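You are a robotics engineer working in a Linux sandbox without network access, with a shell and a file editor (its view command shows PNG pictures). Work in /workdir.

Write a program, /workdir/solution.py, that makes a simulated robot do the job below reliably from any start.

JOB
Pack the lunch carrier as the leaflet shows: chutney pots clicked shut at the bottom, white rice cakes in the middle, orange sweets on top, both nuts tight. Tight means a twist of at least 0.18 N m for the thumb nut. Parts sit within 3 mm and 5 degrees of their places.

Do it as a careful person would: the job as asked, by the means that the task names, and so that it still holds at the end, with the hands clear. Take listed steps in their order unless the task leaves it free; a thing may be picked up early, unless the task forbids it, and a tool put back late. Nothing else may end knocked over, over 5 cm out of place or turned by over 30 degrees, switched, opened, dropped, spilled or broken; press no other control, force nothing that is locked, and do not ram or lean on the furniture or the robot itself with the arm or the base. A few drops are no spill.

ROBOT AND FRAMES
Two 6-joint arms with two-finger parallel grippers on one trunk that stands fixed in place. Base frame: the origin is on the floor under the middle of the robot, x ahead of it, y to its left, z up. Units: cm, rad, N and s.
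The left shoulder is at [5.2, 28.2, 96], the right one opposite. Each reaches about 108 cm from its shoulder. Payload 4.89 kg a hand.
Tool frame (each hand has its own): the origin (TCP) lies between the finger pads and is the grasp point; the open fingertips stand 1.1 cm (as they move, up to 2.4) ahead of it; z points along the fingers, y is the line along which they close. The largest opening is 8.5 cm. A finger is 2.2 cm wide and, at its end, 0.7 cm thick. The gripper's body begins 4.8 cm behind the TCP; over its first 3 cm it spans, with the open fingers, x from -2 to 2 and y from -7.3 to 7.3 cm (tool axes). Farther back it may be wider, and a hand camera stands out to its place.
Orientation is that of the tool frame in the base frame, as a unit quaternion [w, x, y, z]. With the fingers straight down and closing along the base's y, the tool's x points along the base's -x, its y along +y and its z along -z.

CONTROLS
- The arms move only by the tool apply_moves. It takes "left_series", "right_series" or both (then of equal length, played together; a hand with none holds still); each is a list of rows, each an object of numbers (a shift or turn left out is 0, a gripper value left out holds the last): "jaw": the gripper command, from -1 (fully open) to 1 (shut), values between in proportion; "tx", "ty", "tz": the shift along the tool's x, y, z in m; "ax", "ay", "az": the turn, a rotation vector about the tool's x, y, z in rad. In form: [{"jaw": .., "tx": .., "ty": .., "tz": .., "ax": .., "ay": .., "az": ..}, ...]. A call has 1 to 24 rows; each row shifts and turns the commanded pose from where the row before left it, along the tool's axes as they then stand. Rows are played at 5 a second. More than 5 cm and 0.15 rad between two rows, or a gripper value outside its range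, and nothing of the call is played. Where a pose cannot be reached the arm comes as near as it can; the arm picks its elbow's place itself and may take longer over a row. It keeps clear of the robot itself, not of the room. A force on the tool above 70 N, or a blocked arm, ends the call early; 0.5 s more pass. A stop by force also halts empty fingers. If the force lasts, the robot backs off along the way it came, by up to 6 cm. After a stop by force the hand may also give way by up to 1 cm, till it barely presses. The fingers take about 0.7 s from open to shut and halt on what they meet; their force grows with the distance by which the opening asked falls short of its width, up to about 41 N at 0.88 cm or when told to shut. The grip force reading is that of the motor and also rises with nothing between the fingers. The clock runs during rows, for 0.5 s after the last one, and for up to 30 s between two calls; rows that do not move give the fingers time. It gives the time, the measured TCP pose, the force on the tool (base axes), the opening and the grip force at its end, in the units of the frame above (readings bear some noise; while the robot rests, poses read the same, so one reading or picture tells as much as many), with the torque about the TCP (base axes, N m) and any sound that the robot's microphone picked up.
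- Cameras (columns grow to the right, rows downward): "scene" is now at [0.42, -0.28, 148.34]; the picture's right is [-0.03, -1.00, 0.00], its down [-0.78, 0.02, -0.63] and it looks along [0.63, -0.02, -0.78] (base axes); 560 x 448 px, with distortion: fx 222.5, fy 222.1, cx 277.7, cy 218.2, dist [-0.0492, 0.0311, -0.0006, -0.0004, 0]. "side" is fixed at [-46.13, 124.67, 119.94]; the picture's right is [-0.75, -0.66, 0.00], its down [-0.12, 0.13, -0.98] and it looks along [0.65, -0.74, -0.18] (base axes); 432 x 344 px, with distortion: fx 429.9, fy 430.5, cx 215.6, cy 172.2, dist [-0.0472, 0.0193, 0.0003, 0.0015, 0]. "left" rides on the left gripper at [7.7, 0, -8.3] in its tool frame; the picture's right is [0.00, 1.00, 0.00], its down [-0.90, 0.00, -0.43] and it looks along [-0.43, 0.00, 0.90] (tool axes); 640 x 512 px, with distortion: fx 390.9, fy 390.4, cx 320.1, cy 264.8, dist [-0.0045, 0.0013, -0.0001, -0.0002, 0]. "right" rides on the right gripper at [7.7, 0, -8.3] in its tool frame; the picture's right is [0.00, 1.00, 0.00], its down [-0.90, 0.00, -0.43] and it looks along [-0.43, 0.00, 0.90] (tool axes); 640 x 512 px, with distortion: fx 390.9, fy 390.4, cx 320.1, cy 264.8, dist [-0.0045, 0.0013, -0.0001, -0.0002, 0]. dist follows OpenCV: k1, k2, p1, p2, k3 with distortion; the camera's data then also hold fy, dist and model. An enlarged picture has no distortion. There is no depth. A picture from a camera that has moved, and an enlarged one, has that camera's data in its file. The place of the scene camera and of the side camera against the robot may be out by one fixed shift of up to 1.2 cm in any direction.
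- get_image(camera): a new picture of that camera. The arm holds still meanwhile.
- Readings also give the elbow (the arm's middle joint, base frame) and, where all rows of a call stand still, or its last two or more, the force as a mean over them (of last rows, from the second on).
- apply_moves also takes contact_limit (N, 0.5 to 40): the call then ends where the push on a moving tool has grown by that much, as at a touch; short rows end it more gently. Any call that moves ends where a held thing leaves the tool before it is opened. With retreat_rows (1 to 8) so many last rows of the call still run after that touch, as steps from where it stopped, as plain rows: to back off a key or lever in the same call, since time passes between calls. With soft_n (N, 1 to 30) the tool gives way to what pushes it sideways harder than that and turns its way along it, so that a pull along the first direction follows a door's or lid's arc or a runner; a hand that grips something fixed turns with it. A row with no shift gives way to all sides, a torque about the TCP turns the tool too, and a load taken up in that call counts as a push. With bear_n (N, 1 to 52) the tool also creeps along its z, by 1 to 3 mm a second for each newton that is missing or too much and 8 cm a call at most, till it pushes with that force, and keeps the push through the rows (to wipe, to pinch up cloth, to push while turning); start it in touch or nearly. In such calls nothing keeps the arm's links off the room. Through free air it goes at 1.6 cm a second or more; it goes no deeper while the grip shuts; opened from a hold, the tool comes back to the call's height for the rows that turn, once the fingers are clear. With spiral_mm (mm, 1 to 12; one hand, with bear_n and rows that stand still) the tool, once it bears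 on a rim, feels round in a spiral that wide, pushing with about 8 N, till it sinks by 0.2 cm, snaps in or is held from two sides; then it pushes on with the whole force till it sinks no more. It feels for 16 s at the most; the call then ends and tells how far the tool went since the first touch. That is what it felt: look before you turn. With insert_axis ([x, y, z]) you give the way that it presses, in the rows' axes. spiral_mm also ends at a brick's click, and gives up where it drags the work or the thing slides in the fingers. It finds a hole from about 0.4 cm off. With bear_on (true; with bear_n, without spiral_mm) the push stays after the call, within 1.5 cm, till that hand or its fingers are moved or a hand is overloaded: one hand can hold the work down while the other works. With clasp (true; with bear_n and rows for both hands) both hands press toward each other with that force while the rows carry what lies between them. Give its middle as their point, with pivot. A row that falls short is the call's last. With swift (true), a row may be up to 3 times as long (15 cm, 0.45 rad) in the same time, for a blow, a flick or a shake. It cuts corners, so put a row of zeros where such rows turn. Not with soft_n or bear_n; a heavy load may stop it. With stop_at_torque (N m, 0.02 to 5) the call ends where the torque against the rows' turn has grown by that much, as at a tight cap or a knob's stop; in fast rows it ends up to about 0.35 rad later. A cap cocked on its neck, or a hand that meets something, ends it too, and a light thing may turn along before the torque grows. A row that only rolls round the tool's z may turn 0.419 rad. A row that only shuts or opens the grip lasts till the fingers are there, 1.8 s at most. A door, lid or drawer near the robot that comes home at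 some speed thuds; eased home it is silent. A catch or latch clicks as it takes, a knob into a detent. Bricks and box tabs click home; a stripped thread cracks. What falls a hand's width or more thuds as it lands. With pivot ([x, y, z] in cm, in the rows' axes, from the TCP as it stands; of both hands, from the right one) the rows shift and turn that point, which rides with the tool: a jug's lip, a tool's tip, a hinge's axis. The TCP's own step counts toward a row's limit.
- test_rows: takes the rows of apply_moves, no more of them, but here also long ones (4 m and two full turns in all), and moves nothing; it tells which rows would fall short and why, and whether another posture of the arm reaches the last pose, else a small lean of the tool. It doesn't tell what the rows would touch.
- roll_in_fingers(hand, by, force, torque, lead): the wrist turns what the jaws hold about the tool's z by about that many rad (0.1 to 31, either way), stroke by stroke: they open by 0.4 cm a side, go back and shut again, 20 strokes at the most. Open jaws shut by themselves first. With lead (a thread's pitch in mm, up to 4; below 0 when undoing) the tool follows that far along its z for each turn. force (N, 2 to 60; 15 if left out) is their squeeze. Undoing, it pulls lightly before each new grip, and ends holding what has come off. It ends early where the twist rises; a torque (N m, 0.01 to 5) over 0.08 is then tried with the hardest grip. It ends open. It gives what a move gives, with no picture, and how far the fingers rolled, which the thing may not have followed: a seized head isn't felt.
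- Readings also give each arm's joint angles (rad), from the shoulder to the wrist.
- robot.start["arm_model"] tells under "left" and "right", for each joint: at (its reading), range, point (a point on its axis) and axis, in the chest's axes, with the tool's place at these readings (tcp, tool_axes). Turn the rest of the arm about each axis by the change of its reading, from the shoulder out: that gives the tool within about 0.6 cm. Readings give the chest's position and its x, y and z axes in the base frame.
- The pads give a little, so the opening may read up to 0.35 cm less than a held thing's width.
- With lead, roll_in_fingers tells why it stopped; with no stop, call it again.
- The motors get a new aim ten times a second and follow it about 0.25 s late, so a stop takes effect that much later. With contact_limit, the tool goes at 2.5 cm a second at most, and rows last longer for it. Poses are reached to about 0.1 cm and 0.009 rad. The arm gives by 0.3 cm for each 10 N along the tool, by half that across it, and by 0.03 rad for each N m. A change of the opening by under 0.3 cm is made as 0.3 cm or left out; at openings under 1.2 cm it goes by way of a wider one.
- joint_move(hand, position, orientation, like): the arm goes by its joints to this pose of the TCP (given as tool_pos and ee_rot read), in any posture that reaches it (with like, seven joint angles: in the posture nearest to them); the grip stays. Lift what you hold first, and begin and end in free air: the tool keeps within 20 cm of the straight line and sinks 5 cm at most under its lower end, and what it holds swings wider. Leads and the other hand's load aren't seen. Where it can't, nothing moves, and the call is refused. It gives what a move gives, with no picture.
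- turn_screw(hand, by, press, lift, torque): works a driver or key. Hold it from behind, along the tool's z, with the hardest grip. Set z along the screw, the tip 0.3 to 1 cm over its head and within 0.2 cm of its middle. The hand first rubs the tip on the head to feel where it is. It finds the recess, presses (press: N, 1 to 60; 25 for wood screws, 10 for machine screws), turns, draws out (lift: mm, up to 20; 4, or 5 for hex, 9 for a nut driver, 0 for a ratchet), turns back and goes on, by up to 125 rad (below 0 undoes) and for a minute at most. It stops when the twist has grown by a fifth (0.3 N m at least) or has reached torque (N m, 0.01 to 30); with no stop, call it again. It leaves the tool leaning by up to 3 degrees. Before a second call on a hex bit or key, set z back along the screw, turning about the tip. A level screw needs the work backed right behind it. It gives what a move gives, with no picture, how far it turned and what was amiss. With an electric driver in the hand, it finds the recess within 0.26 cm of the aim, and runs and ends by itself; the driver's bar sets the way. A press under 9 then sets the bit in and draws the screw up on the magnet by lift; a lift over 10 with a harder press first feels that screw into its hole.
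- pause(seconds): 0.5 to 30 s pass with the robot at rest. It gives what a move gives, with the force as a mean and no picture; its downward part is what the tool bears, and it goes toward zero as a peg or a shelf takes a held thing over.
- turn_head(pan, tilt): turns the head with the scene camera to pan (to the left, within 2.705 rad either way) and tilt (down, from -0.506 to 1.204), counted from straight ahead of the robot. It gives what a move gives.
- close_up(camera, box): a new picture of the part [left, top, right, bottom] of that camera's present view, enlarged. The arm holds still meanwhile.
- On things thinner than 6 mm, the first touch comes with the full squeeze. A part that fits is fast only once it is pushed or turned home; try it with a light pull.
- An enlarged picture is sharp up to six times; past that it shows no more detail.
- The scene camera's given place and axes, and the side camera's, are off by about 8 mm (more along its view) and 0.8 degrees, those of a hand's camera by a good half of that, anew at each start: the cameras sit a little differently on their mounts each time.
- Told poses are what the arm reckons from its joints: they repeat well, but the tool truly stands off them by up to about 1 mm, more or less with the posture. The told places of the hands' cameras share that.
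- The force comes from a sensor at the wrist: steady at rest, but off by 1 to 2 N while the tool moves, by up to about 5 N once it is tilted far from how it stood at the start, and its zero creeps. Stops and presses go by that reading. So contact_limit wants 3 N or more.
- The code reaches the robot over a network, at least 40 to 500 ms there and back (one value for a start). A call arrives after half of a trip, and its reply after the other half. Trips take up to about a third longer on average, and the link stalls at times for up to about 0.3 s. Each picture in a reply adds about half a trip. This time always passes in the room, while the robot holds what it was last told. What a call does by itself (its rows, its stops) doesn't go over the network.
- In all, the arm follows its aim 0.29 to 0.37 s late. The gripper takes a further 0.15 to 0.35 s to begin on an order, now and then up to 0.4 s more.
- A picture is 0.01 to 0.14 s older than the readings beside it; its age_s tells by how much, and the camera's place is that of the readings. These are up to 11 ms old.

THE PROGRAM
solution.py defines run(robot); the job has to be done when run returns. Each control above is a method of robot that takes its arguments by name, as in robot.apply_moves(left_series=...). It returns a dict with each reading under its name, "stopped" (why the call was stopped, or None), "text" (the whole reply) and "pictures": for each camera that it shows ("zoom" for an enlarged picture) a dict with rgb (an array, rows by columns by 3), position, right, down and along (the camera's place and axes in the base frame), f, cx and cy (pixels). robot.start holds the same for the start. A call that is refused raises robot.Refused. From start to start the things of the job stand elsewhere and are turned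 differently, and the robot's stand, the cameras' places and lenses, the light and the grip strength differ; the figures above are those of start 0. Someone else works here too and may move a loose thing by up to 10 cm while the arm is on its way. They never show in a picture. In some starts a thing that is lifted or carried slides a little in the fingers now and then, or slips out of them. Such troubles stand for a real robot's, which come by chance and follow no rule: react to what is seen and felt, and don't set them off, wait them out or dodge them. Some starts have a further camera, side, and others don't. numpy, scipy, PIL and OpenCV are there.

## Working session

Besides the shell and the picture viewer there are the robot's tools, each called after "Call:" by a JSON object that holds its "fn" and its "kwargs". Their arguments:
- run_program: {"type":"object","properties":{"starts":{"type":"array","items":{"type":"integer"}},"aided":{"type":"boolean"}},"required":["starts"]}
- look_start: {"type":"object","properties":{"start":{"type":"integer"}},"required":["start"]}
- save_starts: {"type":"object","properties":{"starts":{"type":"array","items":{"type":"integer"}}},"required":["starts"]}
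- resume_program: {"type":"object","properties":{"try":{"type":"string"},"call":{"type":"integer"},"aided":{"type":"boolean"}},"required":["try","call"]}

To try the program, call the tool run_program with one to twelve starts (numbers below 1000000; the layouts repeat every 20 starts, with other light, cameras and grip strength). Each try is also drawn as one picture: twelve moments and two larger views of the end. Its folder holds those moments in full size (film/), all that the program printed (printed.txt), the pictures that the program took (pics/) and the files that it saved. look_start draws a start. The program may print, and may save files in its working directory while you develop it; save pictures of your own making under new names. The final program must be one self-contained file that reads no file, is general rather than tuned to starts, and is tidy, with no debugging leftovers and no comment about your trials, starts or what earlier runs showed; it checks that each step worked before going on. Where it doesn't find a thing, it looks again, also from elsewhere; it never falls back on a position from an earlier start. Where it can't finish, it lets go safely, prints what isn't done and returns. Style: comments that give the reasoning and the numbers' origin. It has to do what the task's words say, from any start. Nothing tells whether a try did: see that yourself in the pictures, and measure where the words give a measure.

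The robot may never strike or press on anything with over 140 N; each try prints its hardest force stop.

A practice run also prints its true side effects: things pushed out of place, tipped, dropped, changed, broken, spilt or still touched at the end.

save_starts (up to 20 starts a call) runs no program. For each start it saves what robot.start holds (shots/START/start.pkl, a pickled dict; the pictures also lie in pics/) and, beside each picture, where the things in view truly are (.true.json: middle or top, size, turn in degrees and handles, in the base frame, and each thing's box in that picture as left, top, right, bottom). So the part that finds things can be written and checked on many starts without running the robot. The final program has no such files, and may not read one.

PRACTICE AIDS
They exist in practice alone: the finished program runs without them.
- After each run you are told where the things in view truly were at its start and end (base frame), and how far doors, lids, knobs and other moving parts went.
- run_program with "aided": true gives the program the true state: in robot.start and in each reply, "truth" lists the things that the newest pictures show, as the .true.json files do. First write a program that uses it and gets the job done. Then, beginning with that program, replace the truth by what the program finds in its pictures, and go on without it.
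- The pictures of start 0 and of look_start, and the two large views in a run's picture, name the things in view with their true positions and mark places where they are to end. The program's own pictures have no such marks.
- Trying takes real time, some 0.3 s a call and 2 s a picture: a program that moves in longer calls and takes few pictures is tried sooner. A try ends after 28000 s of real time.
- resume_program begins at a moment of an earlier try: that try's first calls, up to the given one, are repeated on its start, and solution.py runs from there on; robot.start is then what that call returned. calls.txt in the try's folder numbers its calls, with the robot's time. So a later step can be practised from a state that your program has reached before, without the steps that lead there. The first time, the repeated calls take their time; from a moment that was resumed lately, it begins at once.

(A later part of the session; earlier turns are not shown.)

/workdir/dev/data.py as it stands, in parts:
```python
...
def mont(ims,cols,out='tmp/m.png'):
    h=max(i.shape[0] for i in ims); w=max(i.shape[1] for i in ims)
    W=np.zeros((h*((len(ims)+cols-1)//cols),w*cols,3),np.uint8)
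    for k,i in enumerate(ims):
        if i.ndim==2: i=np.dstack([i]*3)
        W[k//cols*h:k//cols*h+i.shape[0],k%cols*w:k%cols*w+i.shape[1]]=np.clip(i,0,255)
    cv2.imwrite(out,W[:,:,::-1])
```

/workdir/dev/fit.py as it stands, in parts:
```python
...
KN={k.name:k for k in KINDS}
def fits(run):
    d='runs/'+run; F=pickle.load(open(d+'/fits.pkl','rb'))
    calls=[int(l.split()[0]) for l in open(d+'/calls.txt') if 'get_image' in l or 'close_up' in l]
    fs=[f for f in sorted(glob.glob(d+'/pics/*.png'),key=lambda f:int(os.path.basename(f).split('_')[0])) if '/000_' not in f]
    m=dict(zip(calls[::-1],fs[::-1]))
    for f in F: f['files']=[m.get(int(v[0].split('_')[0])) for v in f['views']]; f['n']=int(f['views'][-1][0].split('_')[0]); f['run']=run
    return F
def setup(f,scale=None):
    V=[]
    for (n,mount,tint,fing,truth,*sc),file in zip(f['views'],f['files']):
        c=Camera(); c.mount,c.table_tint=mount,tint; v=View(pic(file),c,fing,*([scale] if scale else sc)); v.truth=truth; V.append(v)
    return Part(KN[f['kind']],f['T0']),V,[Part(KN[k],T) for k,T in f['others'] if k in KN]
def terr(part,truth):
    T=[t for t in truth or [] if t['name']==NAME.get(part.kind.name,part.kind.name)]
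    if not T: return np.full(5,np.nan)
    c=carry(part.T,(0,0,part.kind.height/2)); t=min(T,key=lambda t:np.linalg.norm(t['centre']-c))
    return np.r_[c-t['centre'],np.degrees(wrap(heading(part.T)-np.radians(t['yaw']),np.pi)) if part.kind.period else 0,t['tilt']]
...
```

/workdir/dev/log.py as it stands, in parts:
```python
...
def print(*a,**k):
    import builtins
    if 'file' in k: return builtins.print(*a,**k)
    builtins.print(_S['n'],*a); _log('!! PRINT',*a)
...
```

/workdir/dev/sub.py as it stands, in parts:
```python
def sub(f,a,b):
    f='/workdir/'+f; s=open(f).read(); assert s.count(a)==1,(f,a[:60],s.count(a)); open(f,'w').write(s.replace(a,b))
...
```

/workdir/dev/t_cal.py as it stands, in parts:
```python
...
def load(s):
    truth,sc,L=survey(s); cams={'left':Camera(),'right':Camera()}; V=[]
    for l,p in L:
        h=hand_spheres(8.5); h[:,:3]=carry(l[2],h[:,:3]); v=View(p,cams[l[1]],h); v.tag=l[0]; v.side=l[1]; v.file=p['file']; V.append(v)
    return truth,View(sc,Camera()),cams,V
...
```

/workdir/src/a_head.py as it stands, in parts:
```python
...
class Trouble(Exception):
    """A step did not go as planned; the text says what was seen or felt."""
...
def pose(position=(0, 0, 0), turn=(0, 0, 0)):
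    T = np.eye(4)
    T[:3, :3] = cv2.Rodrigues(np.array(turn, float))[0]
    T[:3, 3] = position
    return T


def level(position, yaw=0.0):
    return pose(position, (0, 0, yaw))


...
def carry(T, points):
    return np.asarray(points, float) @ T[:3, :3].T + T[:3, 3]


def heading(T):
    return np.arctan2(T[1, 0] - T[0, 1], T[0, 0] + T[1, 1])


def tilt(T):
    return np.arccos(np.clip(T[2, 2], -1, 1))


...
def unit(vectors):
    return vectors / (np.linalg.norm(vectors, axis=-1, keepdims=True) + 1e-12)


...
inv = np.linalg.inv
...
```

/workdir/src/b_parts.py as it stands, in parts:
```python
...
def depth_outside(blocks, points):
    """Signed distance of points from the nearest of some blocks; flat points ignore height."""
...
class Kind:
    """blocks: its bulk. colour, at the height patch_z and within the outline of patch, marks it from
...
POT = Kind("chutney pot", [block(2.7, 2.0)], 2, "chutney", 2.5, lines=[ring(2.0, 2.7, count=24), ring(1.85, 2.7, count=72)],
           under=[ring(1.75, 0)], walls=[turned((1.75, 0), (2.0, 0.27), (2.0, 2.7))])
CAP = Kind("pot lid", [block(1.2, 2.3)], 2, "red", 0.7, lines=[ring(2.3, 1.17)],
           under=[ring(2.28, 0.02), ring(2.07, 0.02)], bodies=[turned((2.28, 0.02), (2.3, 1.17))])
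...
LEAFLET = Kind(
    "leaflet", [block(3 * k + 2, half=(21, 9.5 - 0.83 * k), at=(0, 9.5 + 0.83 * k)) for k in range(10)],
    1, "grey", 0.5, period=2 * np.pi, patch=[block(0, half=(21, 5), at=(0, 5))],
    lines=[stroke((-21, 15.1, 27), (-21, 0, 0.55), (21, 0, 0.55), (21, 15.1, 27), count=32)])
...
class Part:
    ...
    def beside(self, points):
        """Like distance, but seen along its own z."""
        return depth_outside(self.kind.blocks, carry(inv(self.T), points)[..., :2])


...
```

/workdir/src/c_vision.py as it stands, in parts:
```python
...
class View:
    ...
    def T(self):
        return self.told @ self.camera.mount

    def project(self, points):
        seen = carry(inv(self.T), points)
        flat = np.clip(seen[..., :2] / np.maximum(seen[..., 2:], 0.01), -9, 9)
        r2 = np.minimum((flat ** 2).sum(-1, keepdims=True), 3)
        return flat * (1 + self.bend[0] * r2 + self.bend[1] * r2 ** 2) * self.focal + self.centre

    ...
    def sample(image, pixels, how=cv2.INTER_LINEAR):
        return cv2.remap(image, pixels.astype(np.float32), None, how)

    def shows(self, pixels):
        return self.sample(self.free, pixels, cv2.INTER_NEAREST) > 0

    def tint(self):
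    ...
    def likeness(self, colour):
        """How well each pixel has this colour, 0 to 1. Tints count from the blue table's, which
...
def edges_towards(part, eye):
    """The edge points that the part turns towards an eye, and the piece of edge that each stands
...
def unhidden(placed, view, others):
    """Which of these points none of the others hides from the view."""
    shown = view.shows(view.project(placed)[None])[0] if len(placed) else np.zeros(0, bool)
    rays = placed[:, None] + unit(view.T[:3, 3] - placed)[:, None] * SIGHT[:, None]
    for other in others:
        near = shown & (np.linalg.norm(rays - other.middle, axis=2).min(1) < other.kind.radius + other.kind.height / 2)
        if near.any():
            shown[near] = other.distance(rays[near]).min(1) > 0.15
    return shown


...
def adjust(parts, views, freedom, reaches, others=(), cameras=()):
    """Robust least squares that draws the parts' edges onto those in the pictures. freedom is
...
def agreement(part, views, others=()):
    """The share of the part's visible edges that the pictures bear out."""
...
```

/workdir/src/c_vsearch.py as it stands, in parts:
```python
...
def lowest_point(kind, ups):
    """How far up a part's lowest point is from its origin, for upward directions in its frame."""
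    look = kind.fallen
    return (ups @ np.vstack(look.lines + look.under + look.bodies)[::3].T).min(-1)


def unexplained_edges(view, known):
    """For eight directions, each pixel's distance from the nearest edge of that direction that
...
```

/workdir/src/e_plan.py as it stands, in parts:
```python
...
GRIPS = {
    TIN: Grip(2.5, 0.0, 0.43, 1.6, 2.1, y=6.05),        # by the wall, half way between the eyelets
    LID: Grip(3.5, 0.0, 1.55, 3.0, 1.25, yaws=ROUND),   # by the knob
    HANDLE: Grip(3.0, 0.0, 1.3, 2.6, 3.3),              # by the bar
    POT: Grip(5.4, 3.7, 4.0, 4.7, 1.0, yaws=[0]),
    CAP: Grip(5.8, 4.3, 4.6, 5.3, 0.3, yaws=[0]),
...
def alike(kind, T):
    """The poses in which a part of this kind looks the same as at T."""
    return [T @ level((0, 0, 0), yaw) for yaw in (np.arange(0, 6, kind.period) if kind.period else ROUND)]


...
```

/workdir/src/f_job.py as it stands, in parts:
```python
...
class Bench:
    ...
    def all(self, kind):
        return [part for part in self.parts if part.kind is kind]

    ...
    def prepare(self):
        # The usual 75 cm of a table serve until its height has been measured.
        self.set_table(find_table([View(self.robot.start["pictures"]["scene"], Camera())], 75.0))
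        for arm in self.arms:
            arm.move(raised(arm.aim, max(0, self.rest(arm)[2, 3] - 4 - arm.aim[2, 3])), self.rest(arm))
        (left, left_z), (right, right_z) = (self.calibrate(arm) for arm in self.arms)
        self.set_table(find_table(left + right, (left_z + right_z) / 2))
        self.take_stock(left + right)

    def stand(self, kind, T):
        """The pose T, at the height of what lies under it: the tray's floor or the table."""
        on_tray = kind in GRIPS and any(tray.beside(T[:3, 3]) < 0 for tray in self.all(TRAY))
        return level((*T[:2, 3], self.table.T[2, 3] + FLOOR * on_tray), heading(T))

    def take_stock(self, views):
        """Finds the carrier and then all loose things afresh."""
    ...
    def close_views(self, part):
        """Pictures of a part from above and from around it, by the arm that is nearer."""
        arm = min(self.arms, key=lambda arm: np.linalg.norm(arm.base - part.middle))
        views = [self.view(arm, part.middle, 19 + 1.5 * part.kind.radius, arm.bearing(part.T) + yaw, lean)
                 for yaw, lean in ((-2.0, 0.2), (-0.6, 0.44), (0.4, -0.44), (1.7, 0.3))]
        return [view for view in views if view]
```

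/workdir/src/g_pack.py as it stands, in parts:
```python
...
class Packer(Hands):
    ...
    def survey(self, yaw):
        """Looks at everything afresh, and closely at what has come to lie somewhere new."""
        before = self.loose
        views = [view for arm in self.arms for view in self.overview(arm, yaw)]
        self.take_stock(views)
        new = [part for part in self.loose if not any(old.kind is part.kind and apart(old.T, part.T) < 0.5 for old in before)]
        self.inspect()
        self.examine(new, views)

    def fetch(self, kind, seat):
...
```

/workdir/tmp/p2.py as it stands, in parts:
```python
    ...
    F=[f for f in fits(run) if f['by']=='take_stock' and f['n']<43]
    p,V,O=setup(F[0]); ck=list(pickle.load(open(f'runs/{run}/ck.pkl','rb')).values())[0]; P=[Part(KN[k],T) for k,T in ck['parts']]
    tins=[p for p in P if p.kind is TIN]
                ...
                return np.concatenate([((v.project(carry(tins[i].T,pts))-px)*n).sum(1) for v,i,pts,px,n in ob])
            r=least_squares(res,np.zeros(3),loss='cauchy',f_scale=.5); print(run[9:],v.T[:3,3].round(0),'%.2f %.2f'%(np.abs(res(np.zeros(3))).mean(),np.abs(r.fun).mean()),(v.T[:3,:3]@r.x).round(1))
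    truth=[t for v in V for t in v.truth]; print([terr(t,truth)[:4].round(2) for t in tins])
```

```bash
            self.see(self.placed[base], view, (0.05, 0.05, 0, 0, 0, 0))
        arm.settle(raised(self.seat(step) @ turn @ inv(arm.held_at), high), arm.held_at[:3, 3])
        if arm.sink(high - low, feel=4):
            raise Trouble(f"the {kind.name} met something over its place")
        self.check_hold(arm)
        self.lower(arm, self.seat(step) @ turn, low)
        self.let_go(arm, 7)
        self.inspect()
        if step not in self.placed and not any(apart(part.T, goal) < 1 for part in self.loose):
            raise Trouble(f"the {kind.name} is not in its place")

    def press_shut(self, cap):
        """Presses on the middle of the lid with the shut fingers, no harder than it takes."""
        arm = self.busy
        arm.jaws(0)
        on_top = hand_pose(carry(cap.T, (0, 0, CAP.height + fingertip(0))), heading(arm.aim @ FINGERS_DOWN))
        self.go(arm, raised(on_top, 3))
        arm.settle(raised(on_top, 0.5))
        for force in (25, 40):
            arm.sink(2.7, feel=force, step=0.12)
            arm.move(raised(on_top, 0.5), step=0.5)
            if "snap" in arm.heard:
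                return
        raise Trouble("the pot lid did not click")

    def turn_nut(self, nut, angle):
        """Screws the nut down by this angle, or until it is tight; tells whether it is."""
        cost, arm, start, grasp, _ = plan_transfer(self.arms, nut, alike(NUT, nut.T), self.obstacles, [0])
        if np.isinf(cost):
            raise Trouble("no hand gets at the thumb nut")
        nut.T = start
        self.reach(arm, nut, GRIPS[NUT], grasp)
        stopped = None
        while angle > 1 and not stopped:
            stopped = arm.take_reply(self.robot.roll_in_fingers(hand=arm.side, by=min(angle, 30), torque=0.25, lead=1.0))
            rolled = arm.reply["fingers rolled"]
            angle, nut.T = angle - max(rolled, 1), raised(nut.T, -0.1 * rolled / (2 * np.pi))
        arm.aim = arm.pose
        arm.move(raised(arm.aim, 5), step=1.5)
        return bool(stopped) and "torque asked" in stopped

    def advance(self):
        """Does the next thing that the job needs."""
        fallen = [part for part in self.loose if tilt(part.T) > 0.05]
        unfastened = [step for step, part in self.placed.items() if part.kind in (CAP, NUT) and step not in self.fastened]
        if fallen:
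            self.rescue(max(fallen, key=lambda part: part.middle[2]))
            self.examine(self.parts[-1:], [])
        elif unfastened:
            part = self.placed[unfastened[0]]
            if part.kind is CAP:
                self.press_shut(part)
            else:
                self.turn_nut(part, 32)
            self.fastened.add(unfastened[0])
            self.inspect()
        elif self.next_step:
            for arm in self.arms:
                arm.heard = ""
            if STEPS[self.next_step][0] is TIN and self.tier:
                self.clear_ground()
            self.put(self.next_step)
        else:
            step = max(set(STEPS) - self.tight)
            if not self.turn_nut(self.placed[step], 25):
                raise Trouble("the thumb nut does not come tight")
            self.tight.add(step)

    def pack(self):
        self.prepare()
        disturbed, best, tries = False, 0, 0
        while len(self.tight) < NUT.count and tries < 10:
            try:
                if disturbed:
                    self.empty_hand(self.busy or self.arms[0])
                    self.survey(0.8 * (tries % 3 - 1))
                disturbed = False
                self.advance()
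            except (Trouble, self.robot.Refused) as trouble:
                print(f"{trouble}; looking again")
                disturbed = True
            done = len(self.placed) + len(self.fastened) + len(self.tight)
            best, tries = max(best, done), 0 if done > best else tries + 1
        self.park(self.busy)


def run(robot):
    Packer(robot).pack()
''')
sub(f,'''        self.busy = None    # the arm''','''        self.last_seen = None
        self.busy = None    # the arm''')
E
grep -n "stack\|self.top" src/*.py | grep -v "hstack\|vstack\|column_stack\|dstack"
```

```text
(no output)
```

```bash
cd /workdir && cat >> src/c_vsearch.py <<'E'


class Search:
    """Looks for a part that may lie any way up, on the table or on the known parts. Poses are drawn
    at random, and the best are varied by less and less."""

    def __init__(self, kind, views, known, table):
        self.kind, self.views, self.known, self.table = kind, views, known, table
        self.random = np.random.default_rng(0)
        self.edges = [unexplained_edges(view, known) for view in views]
        self.colours = [view.likeness(kind.colour) for view in views]
        self.middle = np.array([0, 0, kind.height / 2])
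        # The outline from each of many sides, as 64 points that each stand for an equal length.
        k = np.arange(300) + 0.5
        self.sides = np.column_stack([np.sqrt(k * (300 - k)) * np.cos(2.4 * k), np.sqrt(k * (300 - k)) * np.sin(2.4 * k), k - 150]) / 150
        outlines = []
        for side in self.sides:
            points, pieces = edges_towards(Part(kind, None, kind.fallen), self.middle + 32 * side)
            way = np.cumsum(np.linalg.norm(np.cross(pieces, side), axis=1))
            chosen = np.searchsorted(way, way[-1] * (0.618 * np.arange(64) % 1))
            outlines.append((points[chosen] - self.middle, unit(pieces[chosen]), way[-1] / (2 * np.pi * kind.radius)))
        self.points, self.tangents, self.lengths = map(np.array, zip(*outlines))
        self.bulk = self.random.choice(kind.bulk, 12) - self.middle

    def score(self, turns, middles, slack, count, hiding=False):
        """The length of outline that lies within slack of an edge, less a charge for all of it,
        plus the share of the bulk that has the right colour."""
        total, back = 0, turns.transpose(0, 2, 1)
        for view, edges, colour in zip(self.views, self.edges, self.colours):
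            to_eye = view.T[:3, 3] - middles
            side = (np.einsum("mij,mj->mi", back, to_eye) @ self.sides.T).argmax(1)
            points = self.points[side, :count] @ back + middles[:, None]
            pixels = view.project(points)
            ahead = view.project(points + 0.1 * self.tangents[side, :count] @ back) - pixels
            direction = np.rint(np.arctan2(ahead[..., 1], ahead[..., 0]) * 8 / np.pi).astype(int) % 8
            at = view.index(pixels)
            off = edges[(direction, *at)] * np.linalg.norm(to_eye, axis=1, keepdims=True) / view.focal[0]
            shown = unhidden(points.reshape(-1, 3), view, self.known).reshape(off.shape) if hiding else view.free[at]
            total += self.lengths[side] * (shown * (1 / (1 + (off / slack) ** 4) - 0.35)).mean(1)
            total += 0.3 * (colour * view.free)[view.index(view.project(0.8 * self.bulk @ back + middles[:, None]))].mean(1)
        return total / len(self.views)

    def supported(self, turns, middles):
        """The middles, moved to a height between lying on the table and lying on what is near."""
        top = np.zeros(len(middles))
        for other in self.known:
            for piece in other.kind.blocks if other.kind is not LEAFLET else ():
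                near = depth_outside([piece], carry(inv(other.T), middles)[:, :2]) < self.kind.radius
                top[near] = np.maximum(top[near], other.T[2, 3] + piece[6] - self.table.T[2, 3])
        ground = self.table.T[2, 3] + turns[:, 2] @ self.middle - lowest_point(self.kind, turns[:, 2])
        return np.column_stack([middles[:, :2], np.clip(middles[:, 2], ground, ground + top)]), ground, top

    def draw(self, near, spread, count):
        """Random poses, half of them upright, on the side or upside down, and half on the table."""
        tilts = np.where(self.random.random(count) < 0.5, self.random.integers(0, 3, count) / 2, self.random.random(count)) * np.pi
        sides = self.random.uniform(0, 2 * np.pi, count) * (self.random.random(count) < 0.5)
        turns = Rotation.from_euler("ZXZ", np.column_stack([self.random.uniform(0, 2 * np.pi, count), tilts, sides])).as_matrix()
        middles = near + self.random.normal(0, spread, (count, 3)) * self.random.choice((0.5, 1, 2), (count, 1))
        middles, ground, top = self.supported(turns, middles)
        middles[:, 2] = ground + top * np.maximum(self.random.uniform(-0.3, 1, count), 0) ** 1.5
        on_table = self.table.beside(middles) < 0
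        return turns[on_table], middles[on_table]

    def best(self, turns, middles, scores, count):
        """The best poses, but only one of any that are much alike."""
        order = np.argsort(-scores)[:40 * count]
        cells = np.rint(np.hstack([middles[order] / 1.2, 2 * turns[order, :, 2]]))
        order = order[np.sort(np.unique(cells, axis=0, return_index=True)[1])[:count]]
        return turns[order], middles[order], scores[order]

    def find(self, near, spread):
        slack, batches = 0.3 + 0.05 * self.kind.radius, []
        for _ in range(int(3 + 2 * spread)):
            turns, middles = self.draw(near, spread, 8000)
            batches.append(self.best(turns, middles, self.score(turns, middles, slack, 24), 300))
        turns, middles, _ = self.best(*map(np.concatenate, zip(*batches)), 600)
        for slack, count in zip(np.geomspace(slack, 0.14, 7), (400, 250, 150, 100, 60, 30, 12)):
            copies = 12000 // len(turns)
            turns, middles = np.repeat(turns, copies, 0), np.repeat(middles, copies, 0)
            change = self.random.normal(0, slack, (len(turns), 6)) * self.random.uniform(0.2, 1.5, (len(turns), 1))
            change[1::4, 5] *= 8        # the eyelets count for little, so their direction is found late
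            change[::copies] = 0
            turns = turns @ Rotation.from_rotvec(1.5 * change[:, 3:] / self.kind.radius).as_matrix()
            middles = self.supported(turns, middles + change[:, :3])[0]
            turns, middles, _ = self.best(turns, middles, self.score(turns, middles, slack, 64), count)
        found = []
        for turn, middle in zip(turns, middles):
            part = Part(self.kind, pose(middle, Rotation.from_matrix(turn).as_rotvec()) @ pose(-self.middle), self.kind.fallen)
            adjust([part], self.views, (0.2, 0.2, 0.2, 0.05, 0.05, 0.05 * (self.kind.period > 0)), (3, 2, 1.5), self.known)
            found.append((self.score(part.T[None, :3, :3], part.middle[None], 0.14, 64, hiding=True)[0], part))
        self.found = found
        return max(found, key=first)
E
python3 - <<'E'
import sys; sys.path.insert(0,'dev')
from sub import *
sub('src/c_vision.py','''    def shows(self, pixels):
        return self.sample(self.free, pixels, cv2.INTER_NEAREST) > 0
''','''    def index(self, pixels):
        """Rows and columns; what lies outside the picture is moved to its border, which is not free."""
        return tuple(np.clip(pixels[..., 1 - k] + 0.5, 0, self.free.shape[k] - 1).astype(int) for k in (0, 1))

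    def shows(self, pixels):
        return self.free[self.index(pixels)] > 0
''')
sub('src/c_vision.py','view.shows(view.project(placed)[None])[0] if len(placed) else np.zeros(0, bool)','view.shows(view.project(placed))')
open('src/f_job.py','a').write('''
    def examine(self, part):
        """Finds out how a part really lies that may have fallen; tells whether it is there at all."""
        kind, views = part.kind, self.close_views(part)
        self.parts.remove(part)
        if not views:
            return False
        score, part = Search(kind, views, self.parts, self.table).find(part.middle, 0.7 + 0.25 * kind.radius)
        if agreement(part, views, self.parts) < 0.45:
            return False
        if tilt(part.T) * kind.radius < 0.25:
            upright = level(part.middle - (0, 0, kind.height / 2), heading(part.T))
            standing = self.stand(kind, upright)
            part = Part(kind, standing if upright[2, 3] - standing[2, 3] < 0.25 else upright)
        self.parts.append(part)
        return True
''')
f='src/g_pack.py'
sub(f,'''        self.examine(new, views)
''','''        for part in new:
            self.examine(part)
        for kind in GRIPS:
            if len(self.all(kind)) < kind.count:
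                self.parts.append(Search(kind, views, self.parts, self.table).find(self.last_seen, 10)[1])
                self.examine(self.parts[-1])
''')
sub(f,'''            self.examine(self.parts[-1:], [])
''','''            if not self.examine(self.parts[-1]):
                raise Trouble("what was set down has rolled away")
''')
sub(f,'tilt(part.T) > 0.05]','tilt(part.T) > 0.02]')
sub('src/f_job.py','''        self.take_stock(left + right)
''','''        self.take_stock(left + right)
        self.last_seen = self.table.T[:3, 3]
''')
E
cat > tmp/p.py <<'E'
import sys; sys.path.insert(0,'dev')
from fit import *
run='027_start15'; ck=pickle.load(open(f'runs/{run}/ck.pkl','rb')); ims=[]
for n,c,kind,near,old in ((125,92,POT,(67.5,-13,78),(68.3,-24.6)),(276,243,CAP,(66.8,-.6,85),(88,-6))):
    d=ck[c]; table=Part(Kind('table',d['table'][1]),d['table'][0]); P=[Part(KN[k],T) for k,T in d['parts'] if np.linalg.norm(T[:2,3]-old)>1]
    f=[f for f in fits(run) if f['n']==n][0]; _,V,_=setup(f); truth=[t for v in V for t in v.truth]; t=time.time()
    S=Search(kind,V,P,table); print(time.time()-t); s,p=S.find(np.array(near),10); print(time.time()-t)
    for s,q in sorted(S.found,key=first)[::-1][:6]: print('%.2f %.2f'%(s,agreement(q,V,P)),terr(q,truth),round(np.degrees(tilt(q.T))))
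    im=V[1].rgb.copy(); im[S.edges[1].min(0)==0]=(255,255,0); ims.append(im)
mont(ims,2)
E
OMP_NUM_THREADS=1 python3 tmp/p.py
```

```text
1.5756990909576416
19.815735816955566
0.52 0.91 [-0.06 -0.06 -0.05  0.   29.  ] 30
0.52 0.90 [-0.05 -0.05 -0.16  0.   29.  ] 30
0.52 0.90 [-0.08 -0.07 -0.08  0.   29.  ] 29
0.52 0.88 [-0.09 -0.04 -0.21  0.   29.  ] 28
0.51 0.90 [-0.05 -0.05 -0.05  0.   29.  ] 30
1.3085393905639648
21.064585208892822
0.62 0.85 [ -0.07   0.02   0.05   0.   156.  ] 155
0.59 0.84 [ -0.05   0.06  -0.04   0.   156.  ] 157
0.58 0.83 [ -0.01  -0.02  -0.08   0.   156.  ] 156
0.57 0.90 [ -0.08   0.03   0.01   0.   156.  ] 25
0.55 0.84 [ -0.1    0.05  -0.08   0.   156.  ] 23
0.55 0.86 [ -0.05  -0.03   0.09   0.   156.  ] 26
```

View /workdir/tmp/m.png

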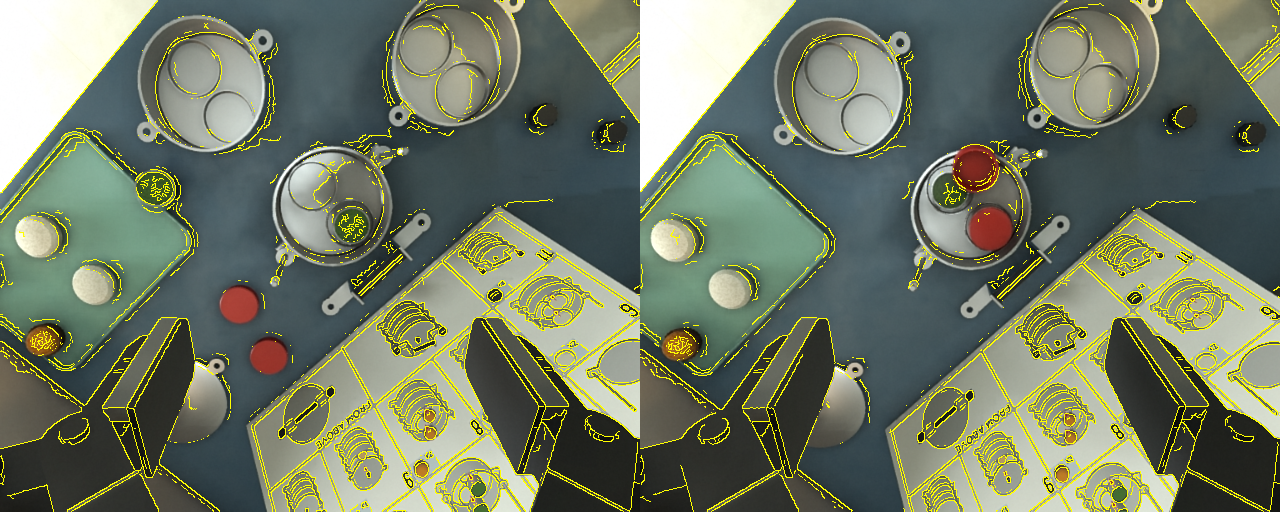

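```bash
cd /workdir; ls; wc -l src/* dev/*; cat dev/build.sh; cat src/a_*.py src/b_parts.py
```

```text
dev
pics
runs
shots
solution.py
src
start0
tmp
    80 src/a_head.py
   172 src/b_parts.py
   293 src/c_vision.py
   115 src/c_vsearch.py
   142 src/d_arm.py
   177 src/e_plan.py
   236 src/f_job.py
   323 src/g_pack.py
    85 dev/base0.py
    18 dev/bench.py
     3 dev/both.sh
     4 dev/build.sh
    20 dev/col.py
    20 dev/cr.py
    20 dev/data.py
    48 dev/fake.py
    28 dev/fit.py
     2 dev/l.sh
     3 dev/lg.sh
   104 dev/log.py
    22 dev/map.py
   100 dev/meas.py
    44 dev/meas2.py
    24 dev/meas3.py
    14 dev/mont.py
    20 dev/rz.py
     4 dev/sub.py
    44 dev/t_cal.py
    19 dev/t_det.py
    15 dev/t_stock.py
    12 dev/tr.py
  2211 total
#!/bin/bash
cd /workdir; cat src/*.py > solution.py
if [ "$1" != final ]; then cat dev/log.py >> solution.py; [ -n "$1" ] && cat "$1" >> solution.py; fi
python3 -c "import solution"
"""Packs a three-tier lunch carrier in the order of its leaflet.

Lengths are in cm, angles in rad, forces in N. A pose is a 4 x 4 matrix in the base frame.
"""
import functools
import itertools

import cv2
import numpy as np
from scipy.spatial.transform import Rotation


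class Trouble(Exception):
    """A step did not go as planned; the text says what was seen or felt."""


# ---------------------------------------------------------------- poses

def pose(position=(0, 0, 0), turn=(0, 0, 0)):
    T = np.eye(4)
    T[:3, :3] = cv2.Rodrigues(np.array(turn, float))[0]
    T[:3, 3] = position
    return T


def level(position, yaw=0.0):
    return pose(position, (0, 0, yaw))


def raised(T, height):
    return pose((0, 0, height)) @ T


def carry(T, points):
    return np.asarray(points, float) @ T[:3, :3].T + T[:3, 3]


def heading(T):
    return np.arctan2(T[1, 0] - T[0, 1], T[0, 0] + T[1, 1])


def tilt(T):
    return np.arccos(np.clip(T[2, 2], -1, 1))


def turn_of(T):
    return Rotation.from_matrix(T[:3, :3]).as_rotvec()


def apart(A, B):
    """The distance between two poses, seen from above."""
    return np.linalg.norm(A[:2, 3] - B[:2, 3])


def wrap(angle, period=2 * np.pi):
    return (angle + period / 2) % period - period / 2


def plan_grid(middle, reach, z, cell):
    """Level points round middle; rows run along y and columns along x."""
    steps = np.arange(-int(reach / cell), int(reach / cell) + 1) * cell
    x, y = np.meshgrid(middle[0] + steps, middle[1] + steps)
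    return np.dstack([x, y, np.full_like(x, z)])


def unit(vectors):
    return vectors / (np.linalg.norm(vectors, axis=-1, keepdims=True) + 1e-12)


def first(items):
    return items[0]


inv = np.linalg.inv
FINGERS_DOWN = np.diag([-1.0, 1, -1, 1])


def hand_pose(position, yaw, lean=0.0):
    """At yaw 0 the camera is on the robot's side; a lean points the fingers away from it."""
    return level(position, yaw) @ pose(turn=(0, -lean, 0)) @ FINGERS_DOWN


# ---------------------------------------------------------------- shapes of the things
# Sizes are those of the real parts, measured in close-up pictures. Each part's origin is the
# middle of its underside, with x along the line of the two rods.

def ring(radius, z, x=0.0, y=0.0, span=(0, 360), count=32):
    angle = np.radians(np.linspace(*span, count + 1))
    return np.column_stack([x + radius * np.cos(angle), y + radius * np.sin(angle), np.full(count + 1, z)])


def stroke(*corners, count=8):
    return np.vstack([np.linspace(a, b, count, endpoint=False) for a, b in zip(corners, corners[1:])] + [corners[-1]])


def both_ends(*lines):
    return [line * flip for line in lines for flip in ((1, 1, 1), (-1, -1, 1))]


def turned(*profile, x=0.0):
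    """Points on a round body with this profile of (radius, height)."""
    return np.vstack([ring(radius, z, x, count=48) for radius, z in profile])


def eyelets(outer, z):
    return both_ends(ring(outer, z, ROD_X, span=(-110, 110), count=20), ring(0.4, z, ROD_X, count=16))


def block(top, radius=0.0, half=(0, 0), at=(0, 0), bottom=0.0, wall=np.inf):
    """An upright prism over a rectangle that is widened by radius (so also a cylinder);
    with a wall thickness it is hollow."""
    return (*at, *half, radius, bottom, top, wall)


def depth_outside(blocks, points):
    """Signed distance of points from the nearest of some blocks; flat points ignore height."""
    nearest = np.inf
    for x, y, half_x, half_y, radius, bottom, top, wall in blocks:
        x, y = np.abs(points[..., 0] - x) - half_x, np.abs(points[..., 1] - y) - half_y
        depth = outside_corner(x, y) - radius
        depth = np.maximum(depth, -depth - wall)
        if points.shape[-1] == 3:
            depth = outside_corner(depth, np.maximum(points[..., 2] - top, bottom - points[..., 2]))
        nearest = np.minimum(nearest, depth)
    return nearest


def outside_corner(a, b):
    return np.where((a > 0) & (b > 0), np.sqrt(a * a + b * b), np.maximum(a, b))


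class Look:
    """The edges that a thing shows. lines: its sharp edges, seen from above; under: those seen
    from below. bodies: its convex pieces, whose outline depends on the view."""

    def __init__(self, lines=(), bodies=(), under=()):
        self.lines, self.bodies, self.under = list(lines), list(bodies), list(under)


class Kind:
    """blocks: its bulk. colour, at the height patch_z and within the outline of patch, marks it from
    afar. period: the turn after which it looks the same (0 if round). walls: bodies of steel, which
    mirror the table while the thing stands, and so are of use only for a fallen one."""

    def __init__(self, name, blocks, count=1, colour=None, patch_z=0.0, patch=None, period=0.0, walls=(), **edges):
        self.name, self.blocks, self.count, self.period = name, blocks, count, period
        self.colour, self.patch_z, self.patch = colour, patch_z, patch or blocks
        self.standing = self.held = Look(**edges)
        self.fallen = Look(self.standing.lines, self.standing.bodies + list(walls), self.standing.under)
        self.height = max(b[6] for b in blocks)
        self.radius = max(np.hypot(abs(b[0]) + b[2], abs(b[1]) + b[3]) + b[4] for b in blocks)

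    def bulk(self):
        """Points about 1 cm apart that fill it."""
        layers = np.linspace(0.3, self.height - 0.3, int(self.height + 0.8))
        grid = np.vstack([plan_grid((0, 0), self.radius, z, 1.0) for z in layers])
        return grid[depth_outside(self.blocks, grid) < 0.27]


ROD_X, ROD_TOP = 7.4, 15.0
RODS = (ROD_X, -ROD_X)
WELL_Y, FLOOR = 3.0, 0.4        # a tin's two wells; the floor's height in a tin and in the tray

FRAME = Kind(
    "frame", [block(0.6, 6.0), block(0.6, half=(8.35, 1.0))] + [block(ROD_TOP, 0.3, at=(x, 0)) for x in RODS],
    1, "grey", 0.6, period=np.pi,
    lines=both_ends(ring(6.0, 0.6, span=(12, 168)), ring(0.205, ROD_TOP, ROD_X, count=24),
                    stroke((6.1, -1, 0.6), (8.35, -1, 0.6), (8.35, 1, 0.6), (6.1, 1, 0.6))))
TIN = Kind(
    "tin", [block(4.4, 6.2, wall=0.3), block(FLOOR, 6.2)] + [block(3.8, 1.0, at=(x, 0), bottom=3.4) for x in RODS],
    3, "grey", 4.3, period=np.pi, patch=[block(0, 6.2), block(0, 1.0, half=(ROD_X, 0))],
    lines=eyelets(0.99, 3.8) + both_ends(
        ring(6.21, 4.39, span=(10, 170)), ring(5.93, 4.39, span=(0, 180)), ring(5.76, FLOOR, span=(0, 180), count=16),
        ring(2.53, FLOOR, y=WELL_Y, count=16), ring(2.7, 0.74, y=WELL_Y, count=16)),
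    under=eyelets(0.99, 3.4) + [ring(5.6, 0), ring(6.2, 0.35)], walls=[turned((6.2, 0.35), (6.2, 4.4))])
LID = Kind(
    "carrier lid", [block(1.0, 6.25), block(0.8, 1.0, half=(ROD_X, 0)), block(2.4, 0.78)], 1, "grey", 0.7, period=np.pi,
    lines=eyelets(1.0, 0.8) + both_ends(ring(6.25, 0.68, span=(10, 170))),
    under=eyelets(1.0, 0.4) + both_ends(ring(6.25, 0.4, span=(10, 170))) + [ring(5.7, 0)],
    bodies=[turned((0.78, 1.1), (0.78, 2.2), (0.58, 2.4))])
BRACKETS = eyelets(1.1, 0.4) + both_ends(*[stroke((6.6, y, 0.4), (3.7, y, 0.4), (3.7, y, 5.2)) for y in (0.98, -0.98)],
                                         *[stroke((x, -1, 5.27), (x, 1, 5.27), count=6) for x in (3.44, 3.71)])
HANDLE = Kind(
    "handle", [block(0.4, 1.05, half=(1.5, 0), at=(x, 0)) for x in (5.9, -5.9)] + [block(5.1, half=(3.5, 0.5), bottom=3.8)]
    + [block(5.3, half=(0.2, 1.0), at=(x, 0)) for x in (3.55, -3.55)], 1, "grey", 0.4, period=np.pi,
    patch=[block(0.4, 1.0, half=(1.4, 0), at=(x, 0)) for x in (6, -6)],
    lines=BRACKETS, under=BRACKETS, bodies=[turned((0.65, -3.4), (0.65, 3.4), x=4.45)[:, ::-1]])
POT = Kind("chutney pot", [block(2.7, 2.0)], 2, "chutney", 2.5, lines=[ring(2.0, 2.7, count=24), ring(1.85, 2.7, count=72)],
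           under=[ring(1.75, 0)], walls=[turned((1.75, 0), (2.0, 0.27), (2.0, 2.7))])
CAP = Kind("pot lid", [block(1.2, 2.3)], 2, "red", 0.7, lines=[ring(2.3, 1.17)],
           under=[ring(2.28, 0.02), ring(2.07, 0.02)], bodies=[turned((2.28, 0.02), (2.3, 1.17))])
# From above, an empty well has the outline of a cake; the crease round the cake's top tells them apart.
LENS = turned((1.4, 0), (2.2, 0.37), (2.4, 1.43), (2.03, 2.02), (1.4, 2.27), (0.1, 2.4))
CAKE = Kind("rice cake", [block(2.4, 2.38)], 2, "white", 1.5, lines=[ring(2.0, 2.02, count=110)], bodies=[LENS])
CAKE.held = Look(bodies=[LENS * (1, 0.94, 1)])      # the fingers squeeze it a little
BALL = [(1.74 * np.cos(a), 1.56 + 1.74 * np.sin(a)) for a in np.linspace(-0.08, 1.4, 12)]      # it sits in a paper cup
SWEET = Kind("sweet", [block(3.3, 2.08)], 2, "orange", 1.7, bodies=[turned(*BALL), turned((1.68, 0), (2.05, 1.3), *BALL)])
NUT = Kind("thumb nut", [block(1.9, 1.3)], 2, "black", 1.3, under=[ring(0.8, 0)],
           bodies=[turned((0.8, 0), (1.27, 0.5), (1.27, 1.72), (1.12, 1.9))])
TRAY = Kind(
    "tray", [block(FLOOR, 1.5, half=(11, 7.5)), block(1.2, 1.5, half=(11, 7.5), wall=1.0)], 1, "not blue", 1.0, period=np.pi,
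    lines=both_ends(stroke((10.5, 9, 1), (-10.5, 9, 1), count=24), stroke((12.5, -7, 1), (12.5, 7, 1), count=24)))
# The leaflet is a board that leans back on a stand; its bulk is modelled as a flight of steps.
LEAFLET = Kind(
    "leaflet", [block(3 * k + 2, half=(21, 9.5 - 0.83 * k), at=(0, 9.5 + 0.83 * k)) for k in range(10)],
    1, "grey", 0.5, period=2 * np.pi, patch=[block(0, half=(21, 5), at=(0, 5))],
    lines=[stroke((-21, 15.1, 27), (-21, 0, 0.55), (21, 0, 0.55), (21, 15.1, 27), count=32)])
KINDS = [LEAFLET, TRAY, TIN, FRAME, LID, HANDLE, CAP, SWEET, CAKE, POT, NUT]


class Part:
    def __init__(self, kind, T, look=None):
        self.kind, self.T, self.look = kind, T, look or kind.standing

    @property
    def middle(self):
        return carry(self.T, (0, 0, self.kind.height / 2))

    def distance(self, points):
        return depth_outside(self.kind.blocks, carry(inv(self.T), points))

    def beside(self, points):
        """Like distance, but seen along its own z."""
        return depth_outside(self.kind.blocks, carry(inv(self.T), points)[..., :2])


# ---------------------------------------------------------------- shape of the hand

def beads(a, b, radius):
    """A bar from a to b as a row of spheres (x, y, z, radius)."""
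    count = int(np.linalg.norm(np.subtract(b, a)) / max(radius, 0.6)) + 2
    return np.column_stack([np.linspace(a, b, count), np.full(count, radius)])


def fingertip(width):
    """How far the tips stand ahead of the TCP: the fingers swing on links of 5.7 cm."""
    return np.sqrt(5.715 ** 2 - (width / 2 - 0.49) ** 2) - 3.25


def hand_spheres(width):
    """The gripper at this opening in its tool frame: pads, their holders, links, body, camera."""
    y, z = width / 2, fingertip(width)
    knuckle = (0, np.interp(width, (0, 5.4), (5.6, 6.3)), -6.6 - 0.28 * width)
    finger = np.vstack(
        [beads((x, y + 0.35, z - 0.3), (x, y + 0.35, z - 3.5), 0.37) for x in (-0.8, 0, 0.8)]
        + [beads((x, y + 0.9, z - 1.05), (x, y + 0.9, z - 4), 0.42) for x in (-0.4, 0.4)]
        + [beads((x, y + 0.7, z - 4.45), (x, 1.3, -8), 0.7) for x in (-1.15, 0, 1.15)]
        + [beads((-0.75, y + 2.5, z - 5.05), (0.75, y + 2.5, z - 5.05), 0.7),
           beads((0, y + 2.4, z - 5.3), knuckle, 0.9), beads((0, 0.5, -7), (0, 2.5, -8.5), 2.1)])
    return np.vstack([finger, finger * (1, -1, 1, 1), beads((0, 0, -12.5), (0, 0, -25), 4.3),
                      beads((-4, 0, -9.5), (-4, 0, -11), 2.0), [(8, 0, -10.05, 2.2)]])
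```

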